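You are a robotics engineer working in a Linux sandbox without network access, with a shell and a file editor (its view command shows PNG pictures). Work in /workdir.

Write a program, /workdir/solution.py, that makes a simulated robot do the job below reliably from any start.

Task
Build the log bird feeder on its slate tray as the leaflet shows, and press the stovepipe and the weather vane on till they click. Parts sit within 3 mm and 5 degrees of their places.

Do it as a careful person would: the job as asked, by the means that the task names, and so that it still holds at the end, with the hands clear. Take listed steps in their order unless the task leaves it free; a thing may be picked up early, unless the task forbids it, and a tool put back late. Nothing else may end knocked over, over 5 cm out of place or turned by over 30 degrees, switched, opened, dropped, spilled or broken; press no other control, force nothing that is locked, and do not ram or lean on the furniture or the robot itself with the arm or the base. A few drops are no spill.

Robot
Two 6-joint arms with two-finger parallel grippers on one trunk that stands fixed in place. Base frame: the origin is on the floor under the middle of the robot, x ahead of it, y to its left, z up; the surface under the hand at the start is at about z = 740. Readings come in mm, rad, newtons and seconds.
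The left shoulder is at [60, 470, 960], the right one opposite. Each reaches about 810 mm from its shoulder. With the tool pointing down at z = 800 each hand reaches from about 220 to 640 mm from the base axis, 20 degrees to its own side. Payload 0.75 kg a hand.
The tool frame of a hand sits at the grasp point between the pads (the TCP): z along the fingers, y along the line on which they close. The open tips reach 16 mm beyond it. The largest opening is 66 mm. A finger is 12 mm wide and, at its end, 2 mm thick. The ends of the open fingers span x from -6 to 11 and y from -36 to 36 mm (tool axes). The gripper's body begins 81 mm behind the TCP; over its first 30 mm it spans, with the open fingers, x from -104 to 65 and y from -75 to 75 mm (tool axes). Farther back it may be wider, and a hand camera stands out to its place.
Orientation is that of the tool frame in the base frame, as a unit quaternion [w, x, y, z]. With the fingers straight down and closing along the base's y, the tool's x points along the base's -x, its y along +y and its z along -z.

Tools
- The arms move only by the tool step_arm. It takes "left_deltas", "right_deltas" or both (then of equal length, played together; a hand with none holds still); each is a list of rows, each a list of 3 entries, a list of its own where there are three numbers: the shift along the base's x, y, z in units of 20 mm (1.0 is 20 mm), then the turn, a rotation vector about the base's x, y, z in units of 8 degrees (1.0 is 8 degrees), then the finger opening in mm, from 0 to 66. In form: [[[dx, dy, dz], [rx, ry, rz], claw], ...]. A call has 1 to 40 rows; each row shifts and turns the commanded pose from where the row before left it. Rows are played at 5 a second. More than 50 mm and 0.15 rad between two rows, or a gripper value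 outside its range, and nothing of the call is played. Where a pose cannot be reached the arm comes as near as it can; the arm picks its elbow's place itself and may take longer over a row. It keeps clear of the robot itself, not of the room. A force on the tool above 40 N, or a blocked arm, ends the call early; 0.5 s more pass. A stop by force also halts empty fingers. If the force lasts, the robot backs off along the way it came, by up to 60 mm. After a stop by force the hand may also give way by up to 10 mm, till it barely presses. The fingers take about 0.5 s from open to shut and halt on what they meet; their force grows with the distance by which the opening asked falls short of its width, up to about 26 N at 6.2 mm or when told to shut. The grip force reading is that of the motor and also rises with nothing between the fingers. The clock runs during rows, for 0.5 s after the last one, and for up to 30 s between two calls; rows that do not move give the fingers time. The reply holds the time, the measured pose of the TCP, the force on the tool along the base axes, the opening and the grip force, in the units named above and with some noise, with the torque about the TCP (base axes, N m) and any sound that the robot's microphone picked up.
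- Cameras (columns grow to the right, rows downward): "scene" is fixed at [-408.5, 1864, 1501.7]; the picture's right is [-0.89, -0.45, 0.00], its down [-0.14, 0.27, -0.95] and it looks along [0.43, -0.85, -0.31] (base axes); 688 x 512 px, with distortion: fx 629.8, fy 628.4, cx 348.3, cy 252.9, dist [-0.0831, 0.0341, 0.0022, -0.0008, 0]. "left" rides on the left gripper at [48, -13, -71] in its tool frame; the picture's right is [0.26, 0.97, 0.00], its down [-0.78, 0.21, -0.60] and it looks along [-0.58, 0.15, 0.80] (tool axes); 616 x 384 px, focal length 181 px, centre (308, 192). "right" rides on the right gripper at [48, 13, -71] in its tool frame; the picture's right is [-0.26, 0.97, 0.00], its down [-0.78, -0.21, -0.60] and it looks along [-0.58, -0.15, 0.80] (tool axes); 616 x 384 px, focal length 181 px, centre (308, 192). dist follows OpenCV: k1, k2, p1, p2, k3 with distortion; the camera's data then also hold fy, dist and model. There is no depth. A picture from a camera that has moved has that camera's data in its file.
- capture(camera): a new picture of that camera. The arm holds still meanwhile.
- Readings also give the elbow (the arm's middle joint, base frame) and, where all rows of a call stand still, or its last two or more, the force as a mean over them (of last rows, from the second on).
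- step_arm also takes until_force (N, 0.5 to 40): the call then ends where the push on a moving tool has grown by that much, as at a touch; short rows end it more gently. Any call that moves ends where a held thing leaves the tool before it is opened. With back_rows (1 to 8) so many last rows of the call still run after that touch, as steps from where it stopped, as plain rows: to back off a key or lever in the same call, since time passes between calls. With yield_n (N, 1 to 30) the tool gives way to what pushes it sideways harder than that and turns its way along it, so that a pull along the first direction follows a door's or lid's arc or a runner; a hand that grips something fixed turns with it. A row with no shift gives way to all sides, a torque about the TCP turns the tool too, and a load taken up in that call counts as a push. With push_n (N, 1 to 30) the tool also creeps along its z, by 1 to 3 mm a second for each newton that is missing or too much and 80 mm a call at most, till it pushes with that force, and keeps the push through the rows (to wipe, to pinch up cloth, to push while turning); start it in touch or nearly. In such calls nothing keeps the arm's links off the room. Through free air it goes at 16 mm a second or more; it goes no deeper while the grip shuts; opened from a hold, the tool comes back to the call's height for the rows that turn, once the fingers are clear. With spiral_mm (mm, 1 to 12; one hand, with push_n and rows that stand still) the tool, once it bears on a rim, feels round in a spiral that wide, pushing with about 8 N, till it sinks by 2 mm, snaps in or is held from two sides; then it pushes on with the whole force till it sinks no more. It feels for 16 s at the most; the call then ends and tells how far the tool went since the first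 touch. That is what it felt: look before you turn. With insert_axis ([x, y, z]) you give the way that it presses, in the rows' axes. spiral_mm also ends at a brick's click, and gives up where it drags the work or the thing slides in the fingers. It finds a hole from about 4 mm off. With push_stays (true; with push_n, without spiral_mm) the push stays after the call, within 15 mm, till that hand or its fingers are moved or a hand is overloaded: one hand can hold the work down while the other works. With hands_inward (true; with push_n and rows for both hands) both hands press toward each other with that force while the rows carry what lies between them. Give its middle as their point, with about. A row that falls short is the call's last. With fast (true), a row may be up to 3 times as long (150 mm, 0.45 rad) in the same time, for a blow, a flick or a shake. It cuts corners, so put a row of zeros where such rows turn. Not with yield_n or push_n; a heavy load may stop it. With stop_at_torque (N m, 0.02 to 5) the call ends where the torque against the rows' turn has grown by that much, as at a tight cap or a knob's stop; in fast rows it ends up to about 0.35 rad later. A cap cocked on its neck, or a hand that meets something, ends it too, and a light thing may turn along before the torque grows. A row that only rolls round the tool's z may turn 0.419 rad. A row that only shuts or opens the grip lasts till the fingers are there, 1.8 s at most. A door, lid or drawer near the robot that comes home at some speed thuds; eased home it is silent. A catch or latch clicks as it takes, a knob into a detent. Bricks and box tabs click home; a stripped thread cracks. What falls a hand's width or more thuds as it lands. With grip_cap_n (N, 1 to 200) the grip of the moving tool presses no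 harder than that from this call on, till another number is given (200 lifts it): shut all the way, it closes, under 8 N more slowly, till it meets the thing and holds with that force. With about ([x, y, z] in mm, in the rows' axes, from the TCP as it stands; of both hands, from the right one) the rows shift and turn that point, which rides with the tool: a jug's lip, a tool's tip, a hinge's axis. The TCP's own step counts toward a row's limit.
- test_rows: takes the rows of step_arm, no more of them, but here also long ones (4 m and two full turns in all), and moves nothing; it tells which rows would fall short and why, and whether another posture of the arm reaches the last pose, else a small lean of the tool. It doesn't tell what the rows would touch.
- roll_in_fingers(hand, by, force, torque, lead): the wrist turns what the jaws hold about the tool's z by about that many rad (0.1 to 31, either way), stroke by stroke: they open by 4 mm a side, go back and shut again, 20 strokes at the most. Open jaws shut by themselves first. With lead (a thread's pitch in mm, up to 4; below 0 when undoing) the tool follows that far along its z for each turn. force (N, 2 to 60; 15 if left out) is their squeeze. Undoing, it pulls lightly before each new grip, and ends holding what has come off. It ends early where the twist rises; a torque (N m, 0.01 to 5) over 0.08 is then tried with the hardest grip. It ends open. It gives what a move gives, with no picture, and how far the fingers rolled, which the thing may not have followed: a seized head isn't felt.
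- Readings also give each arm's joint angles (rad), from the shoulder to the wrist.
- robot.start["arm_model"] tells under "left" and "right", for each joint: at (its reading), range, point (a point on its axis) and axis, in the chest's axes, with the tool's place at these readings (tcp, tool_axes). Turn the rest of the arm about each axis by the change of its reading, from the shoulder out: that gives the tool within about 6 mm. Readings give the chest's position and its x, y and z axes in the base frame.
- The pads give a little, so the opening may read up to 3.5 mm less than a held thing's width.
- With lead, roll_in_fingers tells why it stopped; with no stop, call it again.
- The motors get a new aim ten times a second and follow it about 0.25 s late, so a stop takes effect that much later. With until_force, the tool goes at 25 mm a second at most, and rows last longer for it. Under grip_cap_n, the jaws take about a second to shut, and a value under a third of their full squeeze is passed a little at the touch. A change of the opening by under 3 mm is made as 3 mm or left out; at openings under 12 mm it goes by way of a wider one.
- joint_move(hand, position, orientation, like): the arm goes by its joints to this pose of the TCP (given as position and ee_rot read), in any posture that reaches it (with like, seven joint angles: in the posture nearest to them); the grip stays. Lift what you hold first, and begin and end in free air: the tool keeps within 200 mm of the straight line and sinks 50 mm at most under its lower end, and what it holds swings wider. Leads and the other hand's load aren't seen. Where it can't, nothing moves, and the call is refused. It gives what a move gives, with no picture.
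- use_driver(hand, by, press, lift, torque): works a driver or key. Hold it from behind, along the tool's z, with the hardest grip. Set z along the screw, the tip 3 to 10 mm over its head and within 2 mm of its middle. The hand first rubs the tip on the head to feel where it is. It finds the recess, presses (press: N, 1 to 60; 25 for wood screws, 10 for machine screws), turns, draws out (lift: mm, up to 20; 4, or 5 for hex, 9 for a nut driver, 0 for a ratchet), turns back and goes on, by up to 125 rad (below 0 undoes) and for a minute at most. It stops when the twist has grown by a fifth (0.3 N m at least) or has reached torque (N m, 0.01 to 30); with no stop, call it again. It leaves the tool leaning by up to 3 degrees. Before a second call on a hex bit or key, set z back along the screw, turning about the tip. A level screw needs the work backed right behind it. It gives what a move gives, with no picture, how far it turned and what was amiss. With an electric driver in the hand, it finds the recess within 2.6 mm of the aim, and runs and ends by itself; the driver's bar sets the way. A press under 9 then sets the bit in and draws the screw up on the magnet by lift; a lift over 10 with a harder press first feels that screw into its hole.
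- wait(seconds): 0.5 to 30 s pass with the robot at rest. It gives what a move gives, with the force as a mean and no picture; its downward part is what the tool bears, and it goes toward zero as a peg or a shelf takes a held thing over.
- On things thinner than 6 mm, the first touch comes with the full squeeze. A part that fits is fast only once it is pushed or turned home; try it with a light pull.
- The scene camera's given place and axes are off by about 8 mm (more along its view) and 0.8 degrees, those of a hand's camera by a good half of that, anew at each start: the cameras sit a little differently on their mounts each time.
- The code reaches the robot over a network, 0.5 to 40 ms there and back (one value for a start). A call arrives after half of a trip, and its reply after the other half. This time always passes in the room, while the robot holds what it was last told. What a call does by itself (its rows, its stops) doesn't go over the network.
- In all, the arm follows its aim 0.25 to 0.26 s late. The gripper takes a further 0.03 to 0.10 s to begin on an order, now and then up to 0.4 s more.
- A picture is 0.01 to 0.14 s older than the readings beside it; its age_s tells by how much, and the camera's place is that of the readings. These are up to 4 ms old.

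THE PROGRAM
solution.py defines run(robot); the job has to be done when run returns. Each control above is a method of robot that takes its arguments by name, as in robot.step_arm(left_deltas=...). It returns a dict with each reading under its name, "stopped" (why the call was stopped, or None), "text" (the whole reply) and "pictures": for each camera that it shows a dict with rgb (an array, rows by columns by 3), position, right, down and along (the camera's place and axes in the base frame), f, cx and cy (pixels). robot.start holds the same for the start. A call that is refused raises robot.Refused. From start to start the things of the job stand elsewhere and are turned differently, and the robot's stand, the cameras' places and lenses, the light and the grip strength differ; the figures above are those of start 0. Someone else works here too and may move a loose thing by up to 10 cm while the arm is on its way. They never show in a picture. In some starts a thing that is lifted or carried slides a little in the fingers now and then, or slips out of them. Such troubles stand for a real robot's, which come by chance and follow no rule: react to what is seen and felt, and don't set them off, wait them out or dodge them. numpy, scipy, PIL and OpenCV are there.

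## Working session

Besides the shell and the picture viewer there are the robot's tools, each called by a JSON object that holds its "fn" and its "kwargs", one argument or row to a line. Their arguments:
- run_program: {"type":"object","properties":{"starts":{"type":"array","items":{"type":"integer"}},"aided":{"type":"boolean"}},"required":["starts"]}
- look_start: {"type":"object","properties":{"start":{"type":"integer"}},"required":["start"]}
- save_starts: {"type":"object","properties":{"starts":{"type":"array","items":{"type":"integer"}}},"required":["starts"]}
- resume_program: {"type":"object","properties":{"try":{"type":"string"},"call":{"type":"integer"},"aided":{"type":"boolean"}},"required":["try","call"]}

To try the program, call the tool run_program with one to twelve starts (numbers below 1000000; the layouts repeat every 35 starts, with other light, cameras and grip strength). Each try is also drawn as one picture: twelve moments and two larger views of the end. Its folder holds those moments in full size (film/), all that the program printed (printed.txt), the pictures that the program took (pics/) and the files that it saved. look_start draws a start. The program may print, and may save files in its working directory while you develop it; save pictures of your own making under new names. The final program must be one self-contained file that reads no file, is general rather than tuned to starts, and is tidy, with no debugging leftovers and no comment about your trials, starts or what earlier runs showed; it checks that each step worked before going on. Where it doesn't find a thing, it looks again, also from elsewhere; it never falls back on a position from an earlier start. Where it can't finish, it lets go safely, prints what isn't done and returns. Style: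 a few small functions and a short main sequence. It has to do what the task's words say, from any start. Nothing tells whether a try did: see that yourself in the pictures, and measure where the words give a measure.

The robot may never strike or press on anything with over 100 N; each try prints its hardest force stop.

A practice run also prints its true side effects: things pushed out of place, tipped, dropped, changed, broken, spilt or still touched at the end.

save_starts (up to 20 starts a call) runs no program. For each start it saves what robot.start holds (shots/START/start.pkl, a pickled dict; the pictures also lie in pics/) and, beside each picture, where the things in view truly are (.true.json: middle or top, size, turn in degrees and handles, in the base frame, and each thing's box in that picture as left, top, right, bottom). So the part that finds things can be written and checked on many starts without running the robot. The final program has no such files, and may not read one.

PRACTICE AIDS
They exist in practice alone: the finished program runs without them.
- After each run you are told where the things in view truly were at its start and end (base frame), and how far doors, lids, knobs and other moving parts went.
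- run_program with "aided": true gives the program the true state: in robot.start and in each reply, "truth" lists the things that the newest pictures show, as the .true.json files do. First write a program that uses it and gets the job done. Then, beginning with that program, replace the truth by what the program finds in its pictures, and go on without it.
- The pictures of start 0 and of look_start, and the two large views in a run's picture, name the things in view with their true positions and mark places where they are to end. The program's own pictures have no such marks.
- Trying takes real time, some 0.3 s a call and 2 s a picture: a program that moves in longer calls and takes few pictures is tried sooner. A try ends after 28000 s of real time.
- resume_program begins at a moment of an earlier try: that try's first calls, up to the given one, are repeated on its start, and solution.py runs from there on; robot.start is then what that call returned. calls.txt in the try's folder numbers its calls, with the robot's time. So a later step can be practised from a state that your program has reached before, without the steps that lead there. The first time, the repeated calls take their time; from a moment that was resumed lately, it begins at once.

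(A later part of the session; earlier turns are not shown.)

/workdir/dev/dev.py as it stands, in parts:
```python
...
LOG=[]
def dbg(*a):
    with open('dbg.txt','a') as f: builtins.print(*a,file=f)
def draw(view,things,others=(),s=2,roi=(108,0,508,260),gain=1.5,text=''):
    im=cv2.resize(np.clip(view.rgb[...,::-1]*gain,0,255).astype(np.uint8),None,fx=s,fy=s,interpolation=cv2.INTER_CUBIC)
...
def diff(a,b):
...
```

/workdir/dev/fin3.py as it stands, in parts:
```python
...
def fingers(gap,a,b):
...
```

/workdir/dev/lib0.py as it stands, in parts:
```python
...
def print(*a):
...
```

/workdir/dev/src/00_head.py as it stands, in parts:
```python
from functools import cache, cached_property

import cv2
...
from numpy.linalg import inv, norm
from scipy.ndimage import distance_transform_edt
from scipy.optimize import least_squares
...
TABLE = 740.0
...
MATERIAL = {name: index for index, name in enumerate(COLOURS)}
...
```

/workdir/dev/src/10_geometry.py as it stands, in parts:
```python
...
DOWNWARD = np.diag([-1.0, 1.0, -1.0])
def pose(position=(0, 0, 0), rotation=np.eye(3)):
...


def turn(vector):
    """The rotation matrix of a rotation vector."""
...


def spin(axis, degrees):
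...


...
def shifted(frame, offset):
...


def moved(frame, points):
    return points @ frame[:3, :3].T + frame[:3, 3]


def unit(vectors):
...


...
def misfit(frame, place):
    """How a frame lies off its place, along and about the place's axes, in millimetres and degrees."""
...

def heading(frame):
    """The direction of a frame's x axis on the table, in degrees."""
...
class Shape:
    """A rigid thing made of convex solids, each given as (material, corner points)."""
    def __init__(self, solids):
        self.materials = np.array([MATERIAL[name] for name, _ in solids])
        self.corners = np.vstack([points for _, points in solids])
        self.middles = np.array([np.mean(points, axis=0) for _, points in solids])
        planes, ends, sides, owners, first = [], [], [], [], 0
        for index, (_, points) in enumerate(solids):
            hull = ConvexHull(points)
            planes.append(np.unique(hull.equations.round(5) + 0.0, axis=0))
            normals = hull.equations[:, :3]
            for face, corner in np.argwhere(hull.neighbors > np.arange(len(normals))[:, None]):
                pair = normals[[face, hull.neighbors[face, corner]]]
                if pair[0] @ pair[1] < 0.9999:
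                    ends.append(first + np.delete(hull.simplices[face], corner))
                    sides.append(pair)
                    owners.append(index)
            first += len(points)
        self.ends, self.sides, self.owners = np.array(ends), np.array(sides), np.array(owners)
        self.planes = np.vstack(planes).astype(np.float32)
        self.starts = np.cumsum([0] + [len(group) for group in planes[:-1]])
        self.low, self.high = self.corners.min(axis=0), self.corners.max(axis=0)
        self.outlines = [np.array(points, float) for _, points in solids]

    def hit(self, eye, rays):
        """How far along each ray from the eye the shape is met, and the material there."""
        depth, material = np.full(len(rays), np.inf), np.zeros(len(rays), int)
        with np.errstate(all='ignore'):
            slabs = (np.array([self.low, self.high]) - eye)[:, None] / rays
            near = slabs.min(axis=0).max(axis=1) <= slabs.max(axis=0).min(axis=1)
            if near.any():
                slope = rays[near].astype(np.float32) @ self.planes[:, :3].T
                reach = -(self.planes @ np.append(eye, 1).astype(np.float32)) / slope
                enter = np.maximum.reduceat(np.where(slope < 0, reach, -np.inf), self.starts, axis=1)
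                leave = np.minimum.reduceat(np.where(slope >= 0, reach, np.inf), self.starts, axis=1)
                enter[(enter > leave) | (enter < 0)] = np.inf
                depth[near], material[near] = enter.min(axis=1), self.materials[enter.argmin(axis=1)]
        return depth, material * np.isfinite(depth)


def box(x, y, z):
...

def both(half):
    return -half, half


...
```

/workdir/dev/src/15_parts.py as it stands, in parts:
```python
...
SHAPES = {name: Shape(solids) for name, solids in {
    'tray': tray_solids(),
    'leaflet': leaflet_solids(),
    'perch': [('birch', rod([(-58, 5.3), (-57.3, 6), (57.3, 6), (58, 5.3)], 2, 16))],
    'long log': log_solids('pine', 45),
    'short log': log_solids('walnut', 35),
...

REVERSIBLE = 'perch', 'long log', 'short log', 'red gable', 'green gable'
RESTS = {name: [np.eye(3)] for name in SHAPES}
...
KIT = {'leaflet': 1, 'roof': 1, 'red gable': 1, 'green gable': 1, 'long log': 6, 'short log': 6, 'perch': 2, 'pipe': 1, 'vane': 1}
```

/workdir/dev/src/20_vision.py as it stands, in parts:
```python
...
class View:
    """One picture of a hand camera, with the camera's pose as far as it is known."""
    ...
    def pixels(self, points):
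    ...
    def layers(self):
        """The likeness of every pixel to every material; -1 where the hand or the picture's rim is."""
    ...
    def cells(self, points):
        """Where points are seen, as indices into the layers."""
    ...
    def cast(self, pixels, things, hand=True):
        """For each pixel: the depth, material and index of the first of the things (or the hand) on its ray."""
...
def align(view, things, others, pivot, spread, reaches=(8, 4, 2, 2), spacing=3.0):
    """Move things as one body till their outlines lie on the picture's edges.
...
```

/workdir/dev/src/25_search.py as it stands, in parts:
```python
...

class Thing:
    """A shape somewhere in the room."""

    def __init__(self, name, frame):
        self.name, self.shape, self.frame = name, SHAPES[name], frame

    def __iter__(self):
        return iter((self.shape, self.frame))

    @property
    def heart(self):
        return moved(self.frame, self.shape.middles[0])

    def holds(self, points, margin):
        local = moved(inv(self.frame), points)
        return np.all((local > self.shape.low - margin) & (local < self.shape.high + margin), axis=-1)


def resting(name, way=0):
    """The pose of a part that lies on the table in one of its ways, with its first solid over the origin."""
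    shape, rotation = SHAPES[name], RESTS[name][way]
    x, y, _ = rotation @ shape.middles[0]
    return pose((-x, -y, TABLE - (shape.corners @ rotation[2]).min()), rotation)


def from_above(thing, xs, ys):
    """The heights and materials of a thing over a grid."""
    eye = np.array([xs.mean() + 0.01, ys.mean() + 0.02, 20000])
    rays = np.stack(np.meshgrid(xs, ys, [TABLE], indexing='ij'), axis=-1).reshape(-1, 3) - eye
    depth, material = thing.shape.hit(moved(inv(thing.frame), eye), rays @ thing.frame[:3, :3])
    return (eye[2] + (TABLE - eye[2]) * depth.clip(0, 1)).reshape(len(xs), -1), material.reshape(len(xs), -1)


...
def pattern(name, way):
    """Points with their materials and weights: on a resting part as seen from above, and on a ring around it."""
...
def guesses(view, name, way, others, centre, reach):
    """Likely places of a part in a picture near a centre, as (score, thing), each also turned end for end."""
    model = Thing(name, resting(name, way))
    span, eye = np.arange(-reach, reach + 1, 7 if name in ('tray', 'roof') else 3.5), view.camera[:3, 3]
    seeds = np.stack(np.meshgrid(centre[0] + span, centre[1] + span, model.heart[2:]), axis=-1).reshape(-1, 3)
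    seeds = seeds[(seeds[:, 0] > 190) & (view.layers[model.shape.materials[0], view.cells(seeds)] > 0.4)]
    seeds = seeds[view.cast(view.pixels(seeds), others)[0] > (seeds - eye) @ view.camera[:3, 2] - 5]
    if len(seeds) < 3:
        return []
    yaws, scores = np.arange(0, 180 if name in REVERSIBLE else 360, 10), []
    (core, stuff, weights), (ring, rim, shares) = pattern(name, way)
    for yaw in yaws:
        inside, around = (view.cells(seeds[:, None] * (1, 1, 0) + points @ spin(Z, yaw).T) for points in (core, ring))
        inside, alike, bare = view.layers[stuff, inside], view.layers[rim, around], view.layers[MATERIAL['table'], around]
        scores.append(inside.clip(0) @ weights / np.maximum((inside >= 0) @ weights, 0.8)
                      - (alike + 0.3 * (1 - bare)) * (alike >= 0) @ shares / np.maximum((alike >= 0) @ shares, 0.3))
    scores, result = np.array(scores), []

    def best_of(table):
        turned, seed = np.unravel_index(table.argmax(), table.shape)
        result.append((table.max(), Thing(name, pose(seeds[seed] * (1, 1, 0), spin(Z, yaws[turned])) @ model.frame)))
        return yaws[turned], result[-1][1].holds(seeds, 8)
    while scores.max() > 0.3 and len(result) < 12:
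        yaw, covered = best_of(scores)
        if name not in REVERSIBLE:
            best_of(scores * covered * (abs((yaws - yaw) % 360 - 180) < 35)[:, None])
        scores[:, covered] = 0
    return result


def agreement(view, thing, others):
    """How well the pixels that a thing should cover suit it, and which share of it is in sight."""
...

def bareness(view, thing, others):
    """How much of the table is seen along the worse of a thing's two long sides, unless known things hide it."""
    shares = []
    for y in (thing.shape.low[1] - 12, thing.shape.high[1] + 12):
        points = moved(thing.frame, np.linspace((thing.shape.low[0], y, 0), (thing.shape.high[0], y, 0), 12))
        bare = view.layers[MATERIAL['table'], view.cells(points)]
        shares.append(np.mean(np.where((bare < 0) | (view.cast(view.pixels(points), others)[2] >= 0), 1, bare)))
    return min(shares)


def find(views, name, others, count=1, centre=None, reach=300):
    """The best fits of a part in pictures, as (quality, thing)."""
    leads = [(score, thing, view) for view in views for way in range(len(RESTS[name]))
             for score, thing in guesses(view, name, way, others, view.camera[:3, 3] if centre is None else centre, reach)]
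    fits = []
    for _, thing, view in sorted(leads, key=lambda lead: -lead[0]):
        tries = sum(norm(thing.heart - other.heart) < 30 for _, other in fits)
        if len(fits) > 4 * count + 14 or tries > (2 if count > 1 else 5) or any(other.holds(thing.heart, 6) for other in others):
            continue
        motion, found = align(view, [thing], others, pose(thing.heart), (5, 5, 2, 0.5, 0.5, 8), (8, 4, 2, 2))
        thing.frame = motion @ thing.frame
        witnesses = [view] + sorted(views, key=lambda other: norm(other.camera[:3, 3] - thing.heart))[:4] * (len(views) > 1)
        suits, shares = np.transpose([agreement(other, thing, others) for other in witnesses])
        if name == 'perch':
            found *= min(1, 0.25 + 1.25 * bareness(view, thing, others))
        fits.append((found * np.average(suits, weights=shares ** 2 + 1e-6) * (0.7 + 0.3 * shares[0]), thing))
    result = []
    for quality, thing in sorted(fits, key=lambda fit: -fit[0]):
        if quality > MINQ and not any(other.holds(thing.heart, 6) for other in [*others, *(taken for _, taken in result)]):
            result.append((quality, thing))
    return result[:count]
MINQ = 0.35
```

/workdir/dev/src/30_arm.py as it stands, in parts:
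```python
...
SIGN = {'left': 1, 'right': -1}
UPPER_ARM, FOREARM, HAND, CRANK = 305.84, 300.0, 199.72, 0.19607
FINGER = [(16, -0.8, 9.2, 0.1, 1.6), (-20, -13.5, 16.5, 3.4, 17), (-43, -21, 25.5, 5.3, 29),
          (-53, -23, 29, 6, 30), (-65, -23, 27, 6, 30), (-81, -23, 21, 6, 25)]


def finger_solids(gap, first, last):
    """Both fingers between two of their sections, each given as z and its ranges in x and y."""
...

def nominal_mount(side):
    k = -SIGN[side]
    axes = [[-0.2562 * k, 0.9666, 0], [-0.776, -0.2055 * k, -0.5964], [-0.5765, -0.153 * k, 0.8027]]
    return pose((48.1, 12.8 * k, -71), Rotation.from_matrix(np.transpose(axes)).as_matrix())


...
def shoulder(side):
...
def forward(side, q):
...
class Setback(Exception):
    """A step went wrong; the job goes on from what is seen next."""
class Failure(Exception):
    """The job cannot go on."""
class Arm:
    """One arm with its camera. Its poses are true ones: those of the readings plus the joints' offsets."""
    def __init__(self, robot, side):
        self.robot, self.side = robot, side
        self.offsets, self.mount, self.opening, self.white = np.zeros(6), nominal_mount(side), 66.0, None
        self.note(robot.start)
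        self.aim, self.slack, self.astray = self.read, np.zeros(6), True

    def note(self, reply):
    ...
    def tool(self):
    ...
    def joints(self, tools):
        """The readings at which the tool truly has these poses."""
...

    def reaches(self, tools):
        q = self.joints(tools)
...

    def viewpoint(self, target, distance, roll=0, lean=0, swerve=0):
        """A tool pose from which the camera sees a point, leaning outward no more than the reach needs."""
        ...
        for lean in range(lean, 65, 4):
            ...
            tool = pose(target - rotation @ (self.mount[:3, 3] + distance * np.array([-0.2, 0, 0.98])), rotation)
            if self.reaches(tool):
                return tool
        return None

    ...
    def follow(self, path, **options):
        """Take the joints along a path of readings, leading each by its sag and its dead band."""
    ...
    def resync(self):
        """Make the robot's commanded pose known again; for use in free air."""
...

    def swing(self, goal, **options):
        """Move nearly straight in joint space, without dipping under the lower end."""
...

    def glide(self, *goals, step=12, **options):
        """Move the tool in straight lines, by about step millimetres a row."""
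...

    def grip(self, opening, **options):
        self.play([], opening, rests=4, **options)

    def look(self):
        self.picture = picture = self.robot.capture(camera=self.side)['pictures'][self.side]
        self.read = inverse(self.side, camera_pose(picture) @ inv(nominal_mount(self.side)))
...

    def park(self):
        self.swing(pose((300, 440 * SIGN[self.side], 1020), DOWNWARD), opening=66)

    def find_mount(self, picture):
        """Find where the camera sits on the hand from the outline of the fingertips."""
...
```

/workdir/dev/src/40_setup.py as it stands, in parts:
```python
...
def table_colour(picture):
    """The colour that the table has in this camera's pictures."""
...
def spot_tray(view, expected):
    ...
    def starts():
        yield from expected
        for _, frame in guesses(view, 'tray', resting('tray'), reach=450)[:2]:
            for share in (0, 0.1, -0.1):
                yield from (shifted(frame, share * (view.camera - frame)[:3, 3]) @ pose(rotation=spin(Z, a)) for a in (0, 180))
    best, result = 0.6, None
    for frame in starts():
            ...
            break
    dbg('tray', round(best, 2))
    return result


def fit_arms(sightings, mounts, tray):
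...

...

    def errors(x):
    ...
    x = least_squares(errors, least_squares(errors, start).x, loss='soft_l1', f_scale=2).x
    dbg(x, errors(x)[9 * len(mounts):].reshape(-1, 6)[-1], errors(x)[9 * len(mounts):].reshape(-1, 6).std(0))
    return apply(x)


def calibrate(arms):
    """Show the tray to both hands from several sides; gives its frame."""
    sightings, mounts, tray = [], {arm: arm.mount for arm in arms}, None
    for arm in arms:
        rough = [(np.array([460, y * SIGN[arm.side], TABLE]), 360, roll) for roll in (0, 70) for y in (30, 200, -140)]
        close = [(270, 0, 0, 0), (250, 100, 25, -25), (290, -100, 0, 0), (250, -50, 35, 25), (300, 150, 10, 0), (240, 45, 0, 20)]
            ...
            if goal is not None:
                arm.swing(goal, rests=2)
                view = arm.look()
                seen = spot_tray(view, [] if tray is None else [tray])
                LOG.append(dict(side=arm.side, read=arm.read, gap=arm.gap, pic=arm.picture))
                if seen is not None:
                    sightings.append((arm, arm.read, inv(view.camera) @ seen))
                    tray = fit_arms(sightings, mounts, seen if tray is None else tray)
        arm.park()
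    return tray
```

```bash
cd /workdir/dev/src; python - <<'E'
import re
def sub(f,a,b,n=1):
    s=open(f).read(); assert a in s,(f,a); open(f,'w').write(s.replace(a,b) if n==0 else s.replace(a,b,n))
sub('00_head.py','from functools import cache, cached_property\n','from collections import Counter\nfrom functools import cache, cached_property\nfrom itertools import product\n')
sub('00_head.py','import distance_transform_edt','import distance_transform_edt, maximum_filter1d')
sub('10_geometry.py','''def moved(frame''','''def raised(frame, height):
    return shifted(frame, (0, 0, height))


def moved(frame''')
sub('10_geometry.py','''        self.outlines = [np.array(points, float) for _, points in solids]
''','')
sub('10_geometry.py','''def both(half)''','''def lattice(x, y, z, step):
    """Points about step apart that fill a box."""
    return box(*(np.linspace(low, high, int((high - low) / step + 1.7)) for low, high in (x, y, z)))


def both(half)''')
s=open('15_parts.py').read()
s=s[:s.index('REVERSIBLE =')]+'''KIT = Counter({'leaflet': 1, 'roof': 1, 'red gable': 1, 'green gable': 1, 'long log': 6, 'short log': 6, 'perch': 2,
               'pipe': 1, 'vane': 1})
REVERSIBLE = 'perch', 'long log', 'short log', 'red gable', 'green gable'
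RESTS = {name: [np.eye(3)] for name in SHAPES}
RESTS['pipe'] = [spin(Y, 83)]
RESTS['vane'] += [spin(X, 90) @ spin(Z, roll) for roll in (0, 180, -16, 16, 164, 196)]


def leaflet_steps():
    """The parts in the leaflet's order, each with its place on the tray and how far it slides down into it."""
    for y in both(93):
        yield 'perch', pose((0, y, 22)), 8.5
    for z in (12, 36, 60):
        for x in both(-35):
            yield 'long log', pose((x, 0, z), spin(Z, 90)), 99.3 - z
        for y in both(45):
            yield 'short log', pose((0, y, z + 12)), 87.3 - z
    yield 'green gable', pose((35, 0, 84), spin(Z, 90)), 15.3
    yield 'red gable', pose((-35, 0, 84), spin(Z, 90)), 15.3
    yield 'roof', pose((0, 0, 159)), 34
    yield 'pipe', pose((35, 0, 159)), 12
    yield 'vane', pose((-35, 0, 159), spin(Z, 90)), 12
'''
open('15_parts.py','w').write(s)

s=open('25_search.py').read()
s=s.replace('''        return np.all((local > self.shape.low - margin) & (local < self.shape.high + margin), axis=-1)
''','''        return np.all((local > self.shape.low - margin) & (local < self.shape.high + margin), axis=-1)

    def at(self, frame):
        return Thing(self.name, frame)

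    @cached_property
    def stamp(self):
        """The thing's window in the grid, and its heights there as widened by each margin."""
        corners = moved(self.frame, self.shape.corners)
        rows, columns = (slice(*np.searchsorted(axis, (c.min() - 28, c.max() + 28))) for axis, c in zip(GRID, corners.T))
        heights = from_above(self, GRID[0][rows], GRID[1][columns])[0].astype(np.float32)
        discs = (cv2.getStructuringElement(cv2.MORPH_ELLIPSE, (radius + 1,) * 2) for radius in SIDEWAYS)
        return np.s_[:, rows, columns], np.array([cv2.dilate(heights, kernel) for kernel in discs])
''')
s=s[:s.index('def bareness')]+'''def bareness(view, thing, others):
    """How much of the table is seen on the worst side of a thing, unless known things hide it."""
    ring = moved(thing.frame @ inv(resting(thing.name, way_of(thing))), pattern(thing.name, way_of(thing))[1][0])
    ring[:, 2] = TABLE
    bare = view.layers[MATERIAL['table'], view.cells(ring)]
    bare[(bare < 0) | (view.cast(view.pixels(ring), [thing, *others])[2] >= 0)] = 1
    sides = (ring - thing.heart)[:, :2] @ [[1, 1, 0, -1], [0, 1, 1, 1]] > 0
    return min(bare[half].mean() for half in np.hstack([sides, ~sides]).T)


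def fit(view, thing, others, spread=(5, 5, 2, 0.7, 0.7, 6), reaches=(20, 12, 8, 4, 2, 2), pivot=None):
    """A thing moved onto its outline in a picture, as (quality, thing)."""
    motion, found = align(view, [thing], others, pose(thing.heart) if pivot is None else pivot, spread, reaches)
    seen = thing.at(motion @ thing.frame)
    return found * agreement(view, seen, others)[0], seen


def find(views, name, others, count=1, centre=None, reach=300):
    """The best fits of a part in pictures, as (quality, thing)."""
    leads = [(score, thing, view) for view in views for way in range(len(RESTS[name]))
             for score, thing in guesses(view, name, way, others, view.camera[:3, 3] if centre is None else centre, reach)]
    fits = []
    for _, thing, view in sorted(leads, key=lambda lead: -lead[0]):
        tries = sum(norm(thing.heart - other.heart) < 30 for _, other in fits)
        if len(fits) > 4 * count + 14 or tries > (2 if count > 2 else 5) or any(other.holds(thing.heart, 6) for other in others):
            continue
        motion, found = align(view, [thing], others, pose(thing.heart), (5, 5, 2, 0.5, 0.5, 8))
        thing = thing.at(motion @ thing.frame)
        witnesses = [view] + sorted(views, key=lambda other: norm(other.camera[:3, 3] - thing.heart))[:4] * (len(views) > 1)
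        suits, shares = np.transpose([agreement(other, thing, others) for other in witnesses])
        if name in ('perch', 'pipe', 'vane'):
            found *= min(1, 0.15 + 1.25 * bareness(view, thing, others))
        fits.append((found * np.average(suits, weights=shares ** 2 + 1e-6) * (0.7 + 0.3 * shares[0]), thing))
    result = []
    for quality, thing in sorted(fits, key=lambda pair: -pair[0]):
        if quality > 0.35 and not any(other.holds(thing.heart, 6) for other in [*others, *(taken for _, taken in result)]):
            result.append((quality, thing))
    return result[:count]
'''
s=s.replace('''def from_above(''','''def way_of(thing):
    """Which of its ways of resting a part is nearest to."""
    return np.argmax([rotation[2] @ thing.frame[2, :3] for rotation in RESTS[thing.name]])


def from_above(''')
s=s.replace('''class Thing:''','''GRID = np.arange(0, 1000, 2.0), np.arange(-900, 900, 2.0)
SIDEWAYS, UPWARD = (2, 4, 8, 14, 24), (-2, 0, 6, 13, 22)  # five margins of clearance, from tight to wide


class Thing:''')
s=s.replace("seeds = seeds[(seeds[:, 0] > 190) & (view","on_table = (seeds[:, 0] > 190) & (seeds[:, 0] < (900 if name == 'leaflet' else 795)) & (abs(seeds[:, 1]) < 700)\n    seeds = seeds[on_table & (view")
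open('25_search.py','w').write(s)

s=open('30_arm.py').read()
s=s.replace('''          (-53, -23, 29, 6, 30), (-65, -23, 27, 6, 30), (-81, -23, 21, 6, 25)]
''','''          (-53, -23, 29, 6, 30), (-65, -23, 27, 6, 30), (-81, -23, 21, 6, 25)]
BODY = [(both(28), both(76), -112, -74), ((-105, -35), both(42), -135, -81), ((40, 66), both(32), -111, -66)]
LIMITS = np.array([(-1.7, -0.9, 0.55, -2.9, 0.3, -2.9), (1.7, 1.2, 2.6, 2.9, 2.1, 2.9)])
''')
s=s.replace('''def nominal_mount(''','''@cache
def hand_points(gap):
    """Points on the hand, and for each the margin that it needs."""
    depths, *ranges = np.transpose(FINGER)
    groups = [(lattice(both(25), both(30), (-235, -160), 40), 3)]
    for z, side in product((16, 10, 3, -4, -12, -20, -31, -43, -55, -68), (1, -1)):
        x0, x1, y0, y1 = (np.interp(-z, -depths, column) for column in ranges)
        margin = (z < -10) + (z < -40)
        groups.append((lattice((x0, x1), (y0 + gap / 2, y1 + gap / 2), (z, z), 8 + 7 * margin) * (1, side, 1), margin))
    for x, y, back, front in BODY:
        groups += [(lattice(x, y, (front, front), 15), 2), (lattice(x, y, (back, back), 40), 3)]
    return np.vstack([points for points, _ in groups]), np.concatenate([[margin] * len(points) for points, margin in groups])


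class Relief:
    """The heights of things over the table, to keep the hands clear of them."""

    def __init__(self, things):
        self.levels = np.full((len(UPWARD), len(GRID[0]), len(GRID[1])), TABLE, np.float32)
        for window, heights in (thing.stamp for thing in things):
            np.maximum(self.levels[window], heights, out=self.levels[window])
        self.levels += np.float32(UPWARD)[:, None, None]

    def dip(self, frames, points, margins):
        """How deep points that ride on each of the frames reach into the relief."""
        frames = frames[..., :3, :].astype(np.float32)
        x, y, z = np.moveaxis(frames[..., :3] @ np.float32(points.T) + frames[..., 3:], -2, 0)
        rows, columns = (((c - float(axis[0] - 1)) / 2).astype(int).clip(0, len(axis) - 1) for axis, c in zip(GRID, (x, y)))
        return (self.levels[np.minimum(margins, len(UPWARD) - 1), rows, columns] - z).max(axis=-1)


def nominal_mount(''')
a=s.index('    def reaches(self');b=s.index('    def viewpoint(')
s=s[:a]+'''    @property
    def held(self):
        return self.load.at(self.tool @ self.load.frame)

    def bringing(self, frames):
        """The tool poses that bring the load to these frames."""
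        return frames @ inv(self.load.frame)

    def strain(self, tools):
        """0 where the joints are far from their limits, 1 at a limit and infinite beyond."""
        q = self.joints(tools)
        room = np.minimum(q - LIMITS[0], LIMITS[1] - q).min(axis=-1) / 0.3
        return np.where(room < 0, np.inf, (1 - room).clip(0) ** 2)

'''+s[b:]
s=s.replace("if self.reaches(tool):","if self.strain(tool) < 1:")
s=s.replace("        self.aim, self.slack, self.astray = self.read, np.zeros(6), True\n","        self.aim, self.slack, self.astray, self.parked, self.load = self.read, np.zeros(6), True, False, None\n")
a=s.index('    def swing(self');b=s.index('    def glide(')
s=s[:a]+'''    def swing(self, goal, relief, **options):
        """Move nearly straight in joint space, rising as far as it takes to pass over everything."""
        if self.astray:
            self.resync()
        start, end, self.parked = self.read, self.joints(goal), False
        count = int(max(norm(goal[:3, 3] - self.tool[:3, 3]) / 25, abs(end - start).max() / 0.12)) + 2
        tools = np.array([forward(self.side, q + self.offsets) for q in np.linspace(start, end, count)])
        points, margins = hand_points(round(self.gap))
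        lift = relief.dip(tools, points, margins + 3)
        if self.load:
            lift = np.maximum(lift, relief.dip(tools @ self.load.frame, self.load.shape.underside, 4))
        lift = maximum_filter1d(lift.clip(0), 3)
        tools[:, 2, 3] += np.minimum(np.maximum.accumulate(lift), np.maximum.accumulate(lift[::-1])[::-1])
        wrist = tools[:, :3, 3] - HAND * tools[:, :3, 2] - shoulder(self.side)
        excess = 1 - np.sqrt(597 ** 2 - wrist[:, 2:] ** 2) / norm(wrist[:, :2], axis=1, keepdims=True)
        tools[:, :2, 3] -= wrist[:, :2] * excess.clip(0)
        self.glide(*tools, goal, step=30, rests=2, **options)

'''+s[b:]
s=s.replace('''    def grip(self''','''    def settle(self, goal, tolerance=(1.2, 1.2, 2.0)):
        """Work off what the joints' friction has left of the way to a pose."""
        lead = np.zeros(3)
        for _ in range(3):
            error = goal[:3, 3] - self.tool[:3, 3]
            dbg('      settle', error)
            if np.all(abs(error) < tolerance):
                break
            lead += 0.5 * error
            self.follow([self.joints(shifted(goal, lead))])

    def grip(self''')
s=s.replace("self.picture = picture = ","picture = ")
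s=s.replace('''    def park(self):
        self.swing(pose((300, 440 * SIGN[self.side], 1020), DOWNWARD), opening=66)
''','''    def park(self, relief):
        if not self.parked:
            self.swing(pose((300, 440 * SIGN[self.side], 1020), DOWNWARD), relief)
            self.parked = True
''')
open('30_arm.py','w').write(s)
sub('10_geometry.py','''
    def hit(self''','''        self.underside = np.vstack([lattice(*zip(points.min(axis=0), points.max(axis=0)), 25) for _, points in solids])

    def hit(self''')
sub('10_geometry.py','self.corners.max(axis=0)\n        self.underside','self.corners.max(axis=0)\n        self.underside')
for f in ('10_geometry.py','30_arm.py'): sub(f,'underside','filling',0)

s=open('40_setup.py').read()
s=s.replace('''        for _, frame in guesses(view, 'tray', resting('tray'), reach=450)[:2]:
            for share in (0, 0.1, -0.1):
                yield from (shifted(frame, share * (view.camera - frame)[:3, 3]) @ pose(rotation=spin(Z, a)) for a in (0, 180))
''','''        for share, (_, tray) in product((0, 0.1, -0.1), guesses(view, 'tray', 0, [], view.camera[:3, 3], 450)[:4]):
            yield shifted(tray.frame, share * (view.camera - tray.frame)[:3, 3])
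''')
s=s.replace("    dbg('tray', round(best, 2))\n","")
s=s.replace("    dbg(x, errors(x)[9 * len(mounts):].reshape(-1, 6)[-1], errors(x)[9 * len(mounts):].reshape(-1, 6).std(0))\n","")
s=s.replace("                LOG.append(dict(side=arm.side, read=arm.read, gap=arm.gap, pic=arm.picture))\n","")
s=s.replace("arm.swing(goal, rests=2)","arm.swing(goal, Relief([]))").replace("arm.park()","arm.park(Relief([]))")
s=s.replace("""    for arm in arms:
        rough""","""    arms[1].park(Relief([]))
    for arm in arms:
        rough""")
s=s.replace("        arm.park(Relief([]))\n    return tray","        arm.park(Relief([]))\n    dbg('calibrated', len(sightings), tray[:3, 3], heading(tray), [np.degrees(arm.offsets) for arm in arms])\n    return tray")
open('40_setup.py','w').write(s)
E
cat > 50_plan.py <<'E'
# ---------------------------------------------------------------- choosing grasps and routes

WIDTH = {'perch': 12, 'long log': 23.6, 'short log': 23.6, 'red gable': 11.8, 'green gable': 11.8, 'roof': 24, 'pipe': 18,
         'vane': 16}
PITCHES = 0, 12, -12, 22, -22, 30, -30, 37, -37, 43, -43, 49, -49
HOVER, HANDOVER = 22, 4.0


def opening_for(name):
    return round(WIDTH[name] + 12)


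def pinch(point, yaw, roll, pitch, beyond):
    """The tool pose that pinches a point of a part, with the fingertips somewhat beyond it."""
    rotation = spin(Z, yaw) @ spin(X, roll) @ spin(Y, pitch) @ DOWNWARD
    return pose(point - rotation @ (4, 0, 16 - beyond), rotation)


@cache
def grasps(name):
    """The tool poses in a part's frame that hold it, and how much each is to be avoided."""
    if name == 'pipe':
        options = [(pinch((0, 0, 11), yaw, 0, pitch, 6), (abs(pitch) - 50) / 20)
                   for yaw, pitch in product((0, 180), (52, -52, 60, -60, 70, -70))]
    elif name == 'vane':
        options = [(pinch((0, 0, 10.5), yaw + skew, 0, pitch, 5), abs(skew) / 40 + (pitch / 45) ** 2)
                   for yaw, skew in product((0, 90, 180, 270), (0, 16, -16))
                   for pitch in ((52, -52, 60, -60) if yaw % 180 else PITCHES)]
    else:
        height, beyond = {'perch': (-2, 2), 'roof': (-10, 3)}.get(name, (42, 10) if 'gable' in name else (-3, 4))
        spans, skews, rolls = (0, 10, -10), (0,), (0, 10, -10)
        if name in ('long log', 'short log', 'perch'):
            spans, skews, rolls = spans + (20, -20, 50, -50), (0, 15, -15, 28, -28), (0, 12, -12, 24, -24, 36, -36)
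        elif name != 'roof':
            skews = 0, 15, -15
        options = [(pinch((s, 0, height + abs(roll) / 10), yaw + skew, roll, pitch, beyond),
                    abs(s) / 12 + abs(skew) / 5 + abs(roll) / 6 + (pitch / 45) ** 2)
                   for s, yaw, skew, roll, pitch in product(spans, (0, 180), skews, rolls, PITCHES)]
    return tuple(np.array(column) for column in zip(*sorted(options, key=lambda option: option[1])))


def likenesses(name, place):
    """The poses in which a part looks the same as in its place."""
    yaws = range(0, 360, 15) if name == 'pipe' else (0, 180) if name in REVERSIBLE else (0,)
    rolls = (0, 12, -12, 24, -24, 36, -36) if name == 'perch' else (0,)
    return np.array([place @ pose(rotation=spin(Z, yaw) @ spin(X, roll)) for yaw, roll in product(yaws, rolls)])


def standoff(tools):
    """Where the hand stops for a last look before it takes a part."""
    return raised(tools @ pose((0, 0, -45)), 15)


def effort(arm, relief, name, tools, approaches, allowed=2.0):
    """How awkward it is to bring the hand to each pose from its approach; infinite where it cannot be done."""
    cost = 3 * np.maximum(arm.strain(tools), arm.strain(approaches))
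    possible, (points, margins) = np.isfinite(cost), hand_points(opening_for(name))
    tight, wide = (relief.dip(tools[possible], points, margins + more).clip(0) for more in (0, 1))
    tight = np.maximum(tight, relief.dip(approaches[possible], points, margins))
    cost[possible] += np.where(tight > allowed, np.inf, 0.15 * tight + 0.05 * wide.clip(0, 25))
    return cost


class Route:
    """The ways of getting a kind of part into its place, at once or by way of free spots on the table."""

    def __init__(self, site, name, place, slide):
        self.site, self.name, self.slide, self.relief = site, name, slide, Relief(site.besides())
        self.goals = likenesses(name, site.tray.frame @ place)
        self.allowed = 16 if 'log' in name and slide > 40 else 2
        self.grasps, self.costs = grasps(name)

    def placing(self, arm, held):
        """The effort of placing, for each goal and each of these grasps."""
        tools = self.goals[:, None] @ held
        return effort(arm, self.relief, self.name, tools, raised(tools, self.slide + HOVER), self.allowed)

    def taking(self, arm, relief, frames, held):
        tools = frames[..., None, :, :] @ held
        return effort(arm, relief, self.name, tools, standoff(tools))

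    @cached_property
    def finish(self):
        """For each arm and grasp, the cost of placing with it; crooked grasps will not do."""
        result, square = {}, self.costs < 4
        for arm in self.site.arms:
            result[arm] = np.full(len(self.costs), np.inf)
            result[arm][square] = self.placing(arm, self.grasps[square]).min(axis=0) + self.costs[square]
        return result

    @cached_property
    def spots(self):
        """Free places on the table where the part could be set down."""
        random, middle = np.random.default_rng(len(self.site.built)), self.site.tray.frame[1, 3]
        rests = [resting(self.name, way) for way in range(3 if self.name == 'vane' else 1)]
        spots = np.array([pose((x, middle + y, 0), spin(Z, yaw)) @ rests[int(way)] for x, y, yaw, way in
                          random.uniform((270, -400, 0, 0), (650, 400, 360, len(rests)), (2500, 4))])
        footprints = spots[:, :2, :3] @ SHAPES[self.name].filling.T + spots[:, :2, 3:]
        flattened = spots * [[1], [1], [0], [1]] + pose((0, 0, TABLE + UPWARD[-1] + 1), np.zeros((3, 3))) * [[1], [1], [1], [0]]
        free = (self.relief.dip(flattened, SHAPES[self.name].filling, 4) < 0) & (footprints[:, 0].min(axis=1) > 250)
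        return spots[free][:400]

    @cached_property
    def onward(self):
        """For each spot, the cost of getting the part from there into its place."""
        tables, cost = {}, np.full(len(self.spots), np.inf)
        for arm, finish in self.finish.items():
            chosen = np.union1d(np.argsort(finish + self.costs)[:24], np.arange(min(24, len(finish))))
            tables[arm] = chosen, self.taking(arm, self.relief, self.spots, self.grasps[chosen])
        for _ in range(3):
            for arm, (chosen, table) in tables.items():
                rest = np.minimum(self.finish[arm][chosen], (table + cost[:, None]).min(axis=0) + HANDOVER)
                cost = np.minimum(cost, (table + self.costs[chosen] + rest).min(axis=1))
        return cost

    def staging(self, arm, held):
        """The cost of going on by way of each spot, for each of these grasps."""
        return self.taking(arm, self.relief, self.spots, held) + self.onward.clip(0, 100)[:, None] + HANDOVER

    def start(self):
        """The best first move, as (part, arm, grasp)."""
        picks = {}
        for part in (thing for thing in self.site.loose if thing.name == self.name):
            relief = Relief(self.site.besides(part))
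            picks.update({(part, arm): self.taking(arm, relief, part.frame, self.grasps) + self.costs for arm in self.site.arms})
        totals = {key: costs + self.finish[key[1]] for key, costs in picks.items()}
        if min(total.min() for total in totals.values()) > HANDOVER + 3:
            for key in sorted(picks, key=lambda key: picks[key].min())[:4]:
                chosen = np.argsort(picks[key])[:24]
                staged = picks[key][chosen] + self.staging(key[1], self.grasps[chosen]).min(axis=0)
                totals[key][chosen] = np.minimum(totals[key][chosen], staged)
        best = min(totals, key=lambda key: totals[key].min())
        dbg('  start', best[0].heart, best[1].side, 'cost %.1f' % totals[best].min(), 'grasp %.1f' % self.costs[totals[best].argmin()],
            'direct' if np.isclose(totals[best].min(), (picks[best] + self.finish[best[1]])[totals[best].argmin()]) else 'staged')
        if totals[best].min() > 100:
            raise Setback(f'no {self.name} can be reached')
        return *best, self.grasps[totals[best].argmin()]

    def goal(self, arm):
        """The pose in which the held part can go into its place, or None."""
        costs = self.placing(arm, inv(arm.load.frame)[None])[:, 0]
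        return self.goals[costs.argmin()] if np.isfinite(costs.min()) else None

    def spot(self, arm):
        """The best spot to set the held part down on, or None."""
        costs = self.staging(arm, inv(arm.load.frame)[None])[:, 0]
        return self.spots[costs.argmin()] if np.isfinite(costs.min()) else None
E
cat > 45_site.py <<'E'
# ---------------------------------------------------------------- keeping track of the table

class Site:
    """What is known of the table: the tray with what is built on it, and the things that lie around."""

    def __init__(self, arms, tray):
        self.arms, self.built, self.loose = arms, [Thing('tray', tray)], []
        self.lost, self.doubted = [], []

    @property
    def tray(self):
        return self.built[0]

    def besides(self, *things):
        return [thing for thing in self.built + self.loose if thing not in things]

    def missing(self):
        return KIT - Counter(thing.name for thing in self.built + self.loose)

    def go(self, arm, goal, **options):
        """Swing one arm to a pose, with the other one out of its way."""
        relief = Relief(self.besides())
        for other in self.arms:
            if other is not arm:
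                other.park(relief)
        arm.swing(goal, relief, **options)

    def lose(self, thing):
        dbg('    lost', thing.name, thing.heart)
        self.loose = [other for other in self.loose if other is not thing]
        self.lost.append(thing)
        self.doubted.append(thing.heart)

    def refresh(self, view, *skipped):
        """Follow up the loose things that a picture should show and does not."""
        for thing in [thing for thing in self.loose if thing not in skipped and thing.name != 'leaflet']:
            if norm(thing.heart - view.camera[:3, 3]) < 330:
                suits, share = agreement(view, thing, self.besides(thing))
                if share > 0.7 and suits < 0.3:
                    dbg('    refresh', thing.name, thing.heart, suits, share)
                    self.refind(view, thing)

    def refind(self, view, thing):
        """Look for a loose thing around its last place; gives it as found, or None."""
        for quality, seen in find([view], thing.name, self.besides(thing), centre=thing.heart, reach=130):
            dbg('    refound', thing.name, seen.heart, quality)
            if quality > 0.5:
                self.loose[self.loose.index(thing)] = seen
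                return seen
        return self.lose(thing)

    def views(self, targets, distance):
        """Pictures of points on the table, each given with a roll of the hand and taken by the nearer arm."""
        points, margins = hand_points(66)
        for arm in sorted(self.arms, key=lambda arm: arm.parked):
            for (x, y), roll in targets:
                goal = arm.viewpoint(np.array([x, y, TABLE]), distance, roll * SIGN[arm.side]) if y * SIGN[arm.side] >= 0 else None
                if goal is not None and Relief(self.besides()).dip(goal, points, margins + 2) < 0:
                    self.go(arm, goal, opening=66)
                    yield arm.look()

    def rounds(self):
        """Sets of pictures: first around where things were lost, then of the whole table."""
        for thing, (distance, roll) in product(self.lost, ((250, 0), (330, 80))):
            yield list(self.views([(thing.heart[:2], roll)], distance))
        middle = self.tray.frame[1, 3]
        spots = [(300, 370, 0), (310, 130, 0), (480, 400, -40), (650, 390, 0), (620, 150, 0), (510, 250, 60)]
        for distance, twist in ((270, 0), (310, 70), (230, -70)):
            targets = [((x, middle + sign * y), roll + twist) for sign in (1, -1) for x, y, roll in spots]
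            yield list(self.views(targets + [((310, middle), twist - 40), ((650, middle), twist + 40)], distance))

    def search(self, names):
        """Look round till all things of these kinds are known, or all views are tried."""
        rounds = self.rounds()
        while any(name in names for name in self.missing()) and (views := next(rounds, None)) is not None:
            for view in views:
                self.refresh(view)
            for name, count in self.missing().items():
                fits = [(quality * 0.7 ** sum(norm(seen.heart - point) < 25 for point in self.doubted), seen)
                        for quality, seen in find(views, name, self.besides(), count + 1)]
                dbg('   search', name, len(views), [(round(quality, 2), seen.heart[:2].round().tolist()) for quality, seen in fits])
                self.loose += [seen for _, seen in sorted(fits, key=lambda pair: -pair[0])[:count]]
        self.lost = []
E
cd /workdir; cat > /tmp/p.py <<'E'
import sys; sys.path.insert(0,'/workdir/dev')
from dev import *
import dev; dev.dbg=print
print(len(hand_points(36)[0]),{n:len(grasps(n)[0]) for n in WIDTH},{n:len(SHAPES[n].filling) for n in WIDTH})
class R: start={s+k:v for s in SIGN for k,v in (('_finger_gap',66),('_ee_rot',[0,0,1,0]),('_position',[300,0,1000]))}
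for lay in sys.argv[1:]:
    L=[Thing(n,f) for n,f in pickle.load(open(f'dev/layout{lay}.pkl','rb'))]
    site=Site([Arm(R,s) for s in SIGN],L[0].frame);site.loose=L[1:];print('layout',lay,L[0].frame[:3,3]);out=[];t0=time.time()
    for name,place,slide in leaflet_steps():
        legs=[]
        for leg in range(5):
            log=[];dev.dbg=lambda *a:log.append(a)
            r=Route(site,name,place,slide)
            try: part,arm,g=r.start()
            except (Setback,ValueError) as e: legs.append('FAIL');break
            site.loose.remove(part);arm.load=part.at(inv(g));r=Route(site,name,place,slide)
            legs.append(arm.side[0]+log[0][3][5:]+'/'+log[0][4][6:])
            if log[0][5]=='direct': break
            site.loose.append(part.at(r.spot(arm)))
        site.built.append(Thing(name,site.tray.frame@place));out.append(name[:1]+':'+'>'.join(legs))
    print(round(time.time()-t0),' '.join(out))
E
python /tmp/p.py 0 15 10
```

```text
284 {'perch': 6370, 'long log': 6370, 'short log': 6370, 'red gable': 702, 'green gable': 702, 'roof': 234, 'pipe': 12, 'vane': 102} {'perch': 24, 'long log': 66, 'short log': 58, 'red gable': 93, 'green gable': 102, 'roof': 176, 'pipe': 20, 'vane': 18}
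layout 0 [502.46  -1.5  754.  ]
3 p:r5.4/2.1 p:FAIL l:l7.8/2.3 l:l5.4/1.1 s:r1.3/0.2 s:l1.2/0.2 l:l3.6/0.7 l:l0.8/0.2 s:l5.5/1.2 s:l0.5/0.2 l:l3.7/1.2 l:l0.6/0.2 s:l5.1/1.2 s:l6.4/1.7 g:r2.6/1.2 r:r0.7/0.2 r:r1.8/0.9 p:FAIL v:r7.5/1.7>r0.9/0.4
layout 15 [ 459.36 -146.13  754.  ]
6 p:r0.0/0.0 p:FAIL l:r7.0/2.3 l:l8.3/2.6 s:r0.4/0.0 s:r0.8/0.1 l:l4.0/0.0>r0.0/0.0 l:l5.5/1.2 s:r1.4/0.2 s:r2.6/0.7 l:l4.0/0.0>r0.0/0.0 l:l5.5/1.2 s:l5.9/0.7>r0.0/0.0 s:l10.7/4.2>r0.0/0.0 g:r1.0/0.2 r:r0.0/0.0 r:r0.0/0.0 p:r0.2/0.1 v:FAIL
layout 10 [456.33  -2.81 754.  ]
4 p:r1.6/0.2 p:r9.1/2.1>l0.0/0.0 l:l5.7/0.9 l:l3.2/0.1 s:r0.5/0.1 s:l0.5/0.1 l:l1.4/0.4 l:l0.2/0.1 s:l2.5/0.7 s:l0.1/0.1 l:l1.1/0.4 l:l20.6/13.4>l0.1/0.1 s:l2.2/0.7 s:l0.5/0.2 g:r5.1/2.1 r:r0.2/0.1 r:r0.9/0.4 p:r0.2/0.1 v:r6.5/1.3>r0.5/0.2
```

```bash
cd /workdir/dev/src; cat > 60_handle.py <<'E'
# ---------------------------------------------------------------- taking and setting down

def squarings(held):
    """The poses in the hand that the flat pads can turn a part to."""
    for normal in np.vstack([held[:3, 1:3].T, -held[:3, 1:3].T]):
        if normal[1] > 0.6:
            squared = pose(rotation=turn(unit(np.cross(normal, Y)) * np.arccos(min(normal[1], 1)))) @ held
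            yield shifted(squared, -Y * squared[1, 3])


def locate_load(site, arm, view, guesses=()):
    """Measure how the part sits in the fingers."""
    fits = [fit(view, arm.load.at(arm.tool @ frame), site.besides(), (3, 2, 3, 4, 6, 4), (12, 8, 4, 2, 2), arm.tool)
            for frame in [*guesses, arm.load.frame]]
    quality, seen = max(fits, key=lambda pair: pair[0])
    dbg('    load', [round(q, 2) for q, _ in fits], misfit(inv(arm.tool) @ seen.frame @ inv(arm.load.frame), np.eye(4)))
    show('load %.2f' % quality, view, [seen], site.besides())
    if quality < 0.25:
        raise Setback(f'the {seen.name} is not seen in the hand')
    arm.load = seen.at(inv(arm.tool) @ seen.frame)


def take(site, part, arm, grasp):
    """Have a close look at a part, pinch it and lift it."""
    site.go(arm, standoff(part.frame @ grasp), opening=opening_for(part.name))
    view = arm.look()
    site.refresh(view, part)
    quality, seen = fit(view, part, site.besides(part))
    dbg('    look %.2f' % quality, misfit(seen.frame, part.frame))
    show('pick %.2f' % quality, view, [seen], site.besides(part))
    if quality < 0.45:
        site.refind(view, part)
        raise Setback(f'the {part.name} is not where it was')
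    site.loose[site.loose.index(part)] = seen
    tool = seen.frame @ grasp
    if abs(misfit(seen.frame, part.frame)).max() > 12 or np.isinf(arm.strain(tool)):
        raise Setback(f'the {part.name} has moved')
    arm.glide(tool @ pose((0, 0, -25)), tool, step=8, rests=2)
    arm.settle(tool, (1.5, 1.5, 1.5))
    arm.grip(0)
    dbg('    gap', arm.gap, misfit(arm.tool, tool))
    if not -4 < arm.gap - WIDTH[part.name] < 8:
        raise Setback(f'the fingers missed the {part.name}')
    site.loose.remove(seen)
    arm.load = seen.at(inv(arm.tool) @ seen.frame)
    arm.glide(standoff(arm.tool) if seen.heart[2] < 800 else raised(arm.tool, 45), step=10, rests=2)
    locate_load(site, arm, arm.look(), squarings(arm.load.frame))


def let_go(arm):
    """Open the fingers and draw the hand up; gives the part as it was left."""
    part, arm.load = arm.held, None
    arm.grip(opening_for(part.name))
    arm.glide(raised(arm.tool, 20), raised(arm.tool @ pose((0, 0, -20)), 35), step=8, rests=2)
    return part


def set_down(site, arm, spot):
    """Put the held part on a free spot of the table."""
    tool = arm.bringing(spot)
    site.go(arm, standoff(tool))
    locate_load(site, arm, arm.look())
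    tool = arm.bringing(spot)
    arm.glide(raised(tool, 15), raised(tool, -1), step=5, rests=2)
    arm.settle(raised(tool, -1), (9, 9, 2))
    part = let_go(arm)
    site.loose.append(part.at(shifted(spot, (part.frame - spot)[:3, 3] * (1, 1, 0))))


# ---------------------------------------------------------------- building

def sight(site, arm, view, goal, others=()):
    """Where the goal is for this arm as it stands, going by the tray and what is built on it."""
    others = [*site.loose, *others]
    motion, found = align(view, site.built, others, pose(goal[:3, 3]), (3, 3, 3, 0.5, 0.5, 0.5), (12, 8, 4, 2, 2))
    dbg('    sight %.2f' % found, diff(motion @ goal, goal))
    show('sight %.2f' % found, view, [t.at(motion @ t.frame) for t in site.built], others)
    if found < 0.3:
        raise Setback('the feeder is not where it was')
    return motion @ goal


def survey(site, arm, goal):
    """Measure the load and the goal in one picture; gives the goal."""
    view = arm.look()
    locate_load(site, arm, view)
    return sight(site, arm, view, goal, [arm.held])


def thread(arm, rim):
    """Slide the held part about on the pins' tips, wider and wider, till it sinks onto them."""
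    lead = np.array([0, 0, -6.0])
    arm.glide(arm.bringing(shifted(rim, lead)), step=3)
    for count in range(28):
        error = (arm.held.frame - rim)[:3, 3]
        dbg('      thread', count, lead, error)
        if error[2] < -4.5:
            return
        radius = np.clip(0.25 * (count - 2), 0, 4)
        lead[:2] -= 0.7 * (error[:2] - radius * np.array([np.cos(count), np.sin(count)]))
        lead = np.append(lead[:2].clip(-12, 12), max(lead[2] - 1.5, -12))
        arm.follow([arm.joints(arm.bringing(shifted(rim, lead)))])
    raise Setback(f'the {arm.load.name} did not go on')


def lower(arm, seat):
    """Take the held part down its pins."""
    while (height := arm.held.frame[2, 3] - seat[2, 3]) > 2.5:
        arm.glide(arm.bringing(raised(seat, max(height - 25, -3))), step=5)
        dbg('      lower', diff(arm.held.frame, seat))
        if arm.held.frame[2, 3] - seat[2, 3] > height - 1:
            break


def insert(site, arm, route, goal):
    """Bring the held part over its place and down into it."""
    site.go(arm, arm.bringing(raised(goal, route.slide + HOVER)))
    seen = survey(site, arm, goal)
    arm.glide(arm.bringing(raised(seen, route.slide + 7)), step=5, rests=2)
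    seen = survey(site, arm, goal)
    thread(arm, raised(seen, route.slide))
    seen = survey(site, arm, goal)
    error = misfit(arm.held.frame, raised(seen, route.slide))
    dbg('    threaded', error)
    points, margins = hand_points(opening_for(route.name))
    lower(arm, raised(seen, np.clip(route.relief.dip(arm.bringing(goal), points, margins), 0, route.allowed)))
    let_go(arm)


def inspect(site, arm, name, goal):
    """Check that a part sits in its place, and count it as built."""
    view, part = arm.look(), Thing(name, goal)
    seen = sight(site, arm, view, goal, [part])
    others = [thing.at(seen @ inv(goal) @ thing.frame) for thing in site.built] + site.loose
    quality, part = fit(view, part.at(seen), others, (2, 2, 4, 2, 3, 3), (12, 8, 4, 2, 2))
    error = misfit(part.frame, seen)
    dbg('    inspect %.2f' % quality, error)
    show('inspect %.2f' % quality, view, [part], others)
    site.built.append(part.at(goal))


def recover(site):
    """After a setback, get the hands free and empty."""
    for arm in (arm for arm in site.arms if not arm.parked):
        if arm.load and arm.gap < WIDTH[arm.load.name] - 5:
            site.lost.append(arm.held)
            arm.load = None
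        if not arm.load:
            arm.grip(max(arm.opening, min(arm.gap + 12, 66), 30))
        arm.glide(raised(arm.tool @ pose((0, 0, -10 * (not arm.load))), 25), step=8)


def install(site, name, place, slide):
    """Fetch a part and build it in, by way of the table where one grasp will not do."""
    for _ in range(20):
        try:
            arm = next((arm for arm in site.arms if arm.load), None)
            if arm is None:
                site.search({thing.name for thing in site.lost} | ({name} - {thing.name for thing in site.loose}))
                if not any(thing.name == name for thing in site.loose):
                    raise Failure(f'no {name} was found')
                part, arm, grasp = Route(site, name, place, slide).start()
                take(site, part, arm, grasp)
            route = Route(site, name, place, slide)
            if (goal := route.goal(arm)) is not None:
                insert(site, arm, route, goal)
                return inspect(site, arm, name, goal)
            if (spot := route.spot(arm)) is None:
                raise Failure(f'there is nowhere to put the {name}')
            dbg('  stage', spot[:3, 3], heading(spot))
            set_down(site, arm, spot)
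        except Setback as setback:
            dbg('  SETBACK', setback)
            recover(site)
    raise Failure(f'the {name} would not go into its place')


def get_ready(robot):
    """Calibrate the arms, and find the tray and the parts."""
    arms = [Arm(robot, side) for side in SIGN]
    for arm in arms:
        picture = robot.start['pictures'][arm.side]
        arm.white = table_colour(picture)
        arm.find_mount(picture)
    site = Site(arms, calibrate(arms))
    site.search(KIT)
    return site
E
cd /workdir; python - <<'E'
s=open('dev/dev.py').read()
s=s.replace("def dbg(*a):\n    with open('dbg.txt','a') as f: builtins.print(*a,file=f)\n",'''COUNT=[0];SHOWN=[0]
def dbg(*a):
    with open('dbg.txt','a') as f: builtins.print(*[np.round(x,1) if isinstance(x,np.ndarray) else round(float(x),2) if isinstance(x,(float,np.floating)) else x for x in a],file=f)
def show(text,view,things,others=()):
    if not os.path.exists('dbg.txt') or os.getcwd()=='/workdir': return
    os.makedirs('shown',exist_ok=True);SHOWN[0]+=1;tag=f'{COUNT[0]:04d}_{text.split()[0]}'
    cv2.imwrite(f'shown/{tag}.jpg',draw(view,things,others,s=1.25,roi=(48,0,568,330),text=f'{COUNT[0]} {things[-1].name if things else ""} {text}'))
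    pickle.dump(dict(pic=view.picture_file,camera=view.camera,white=view.white,hand=view.hand_args,things=[(t.name,t.frame) for t in things],others=[(t.name,t.frame) for t in others]),open(f'shown/{tag}.pkl','wb'))
class Counting:
    def __init__(s,robot): s.r=robot;s.start=robot.start;s.Refused=robot.Refused
    def __getattr__(s,k):
        f=getattr(s.r,k)
        def g(**kw):
            COUNT[0]+=1;r=f(**kw)
            odd=[f'{k}={v}' for k,v in r.items() if not k.startswith(('left_','right_','chest')) and k not in('time','text','pictures','truth') and v is not None]
            if odd: dbg('      [%d]'%COUNT[0],' '.join(odd)[:300])
            if k=='capture':
                p=r['pictures'][kw['camera']];os.makedirs('raw',exist_ok=True);s.last=os.path.abspath(f'raw/{COUNT[0]:04d}.pkl');pickle.dump(p,open(s.last,'wb'))
            return r
        return g
_look=Arm.look
def _look2(self):
    v=_look(self);v.picture_file=self.robot.last;v.hand_args=(self.gap,self.mount)
    pickle.dump(dict(pic=v.picture_file,camera=v.camera,white=v.white,hand=v.hand_args,side=self.side,read=self.read,things=[],others=[]),open(v.picture_file[:-4]+'v.pkl','wb'));return v
Arm.look=_look2
def load_shown(path):
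    D=pickle.load(open(path,'rb'));gap,mount=D['hand']
    v=View(pickle.load(open(D['pic'],'rb')),D['camera'],D['white'],[(Shape(finger_solids(gap,0,1)+finger_solids(gap,1,5)),inv(mount))])
    return v,[Thing(*t) for t in D['things']],[Thing(*t) for t in D['others']]
def save_state(site,k):
    T=lambda L:[(t.name,t.frame) for t in L]
    pickle.dump(dict(call=COUNT[0],k=k,arms=[{a:b for a,b in vars(A).items() if a not in('robot','reply','load')} for A in site.arms],site={a:T(b) if a in('built','loose','lost') else b for a,b in vars(site).items() if a!='arms'}),open(f'state{k:02d}.pkl','wb'))
def load_state(robot,path):
    D=pickle.load(open(path,'rb'));COUNT[0]=D['call'];arms=[]
    for d in D['arms']:
        A=Arm.__new__(Arm);vars(A).update(d);A.robot=robot;A.load=None;arms.append(A)
    site=Site(arms,np.eye(4))
    for a,b in D['site'].items(): setattr(site,a,[Thing(*t) for t in b] if a in('built','loose','lost') else b)
    return site,D['k']
def dev_run(robot,state=None,upto=19):
    robot=Counting(robot);t0=time.time();c0=time.process_time()
    site,k0=load_state(robot,state) if state else (get_ready(robot),0)
    try:
        for k,step in list(enumerate(leaflet_steps()))[k0:upto]:
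            save_state(site,k);dbg('STEP',k,step[0],'call',COUNT[0],'t',round(time.time()-t0),'cpu',round(time.process_time()-c0))
            install(site,*step)
        save_state(site,upto);dbg('END call',COUNT[0],'t',round(time.time()-t0),'cpu',round(time.process_time()-c0))
        for A in site.arms: A.park(Relief(site.besides()))
    except Failure as e: dbg('FAILURE',e);print('FAILURE',e)
''')
open('dev/dev.py','w').write(s)
E
cat > solution.py <<'E'
import sys; sys.path.insert(0,'/workdir/dev')
from dev import *
def run(robot):
    dev_run(robot, upto=6)
E
df -h /workdir | tail -1; du -sh runs
```

```text
/dev/vda        252G  2.4G   79G   3% /
738M	runs
```

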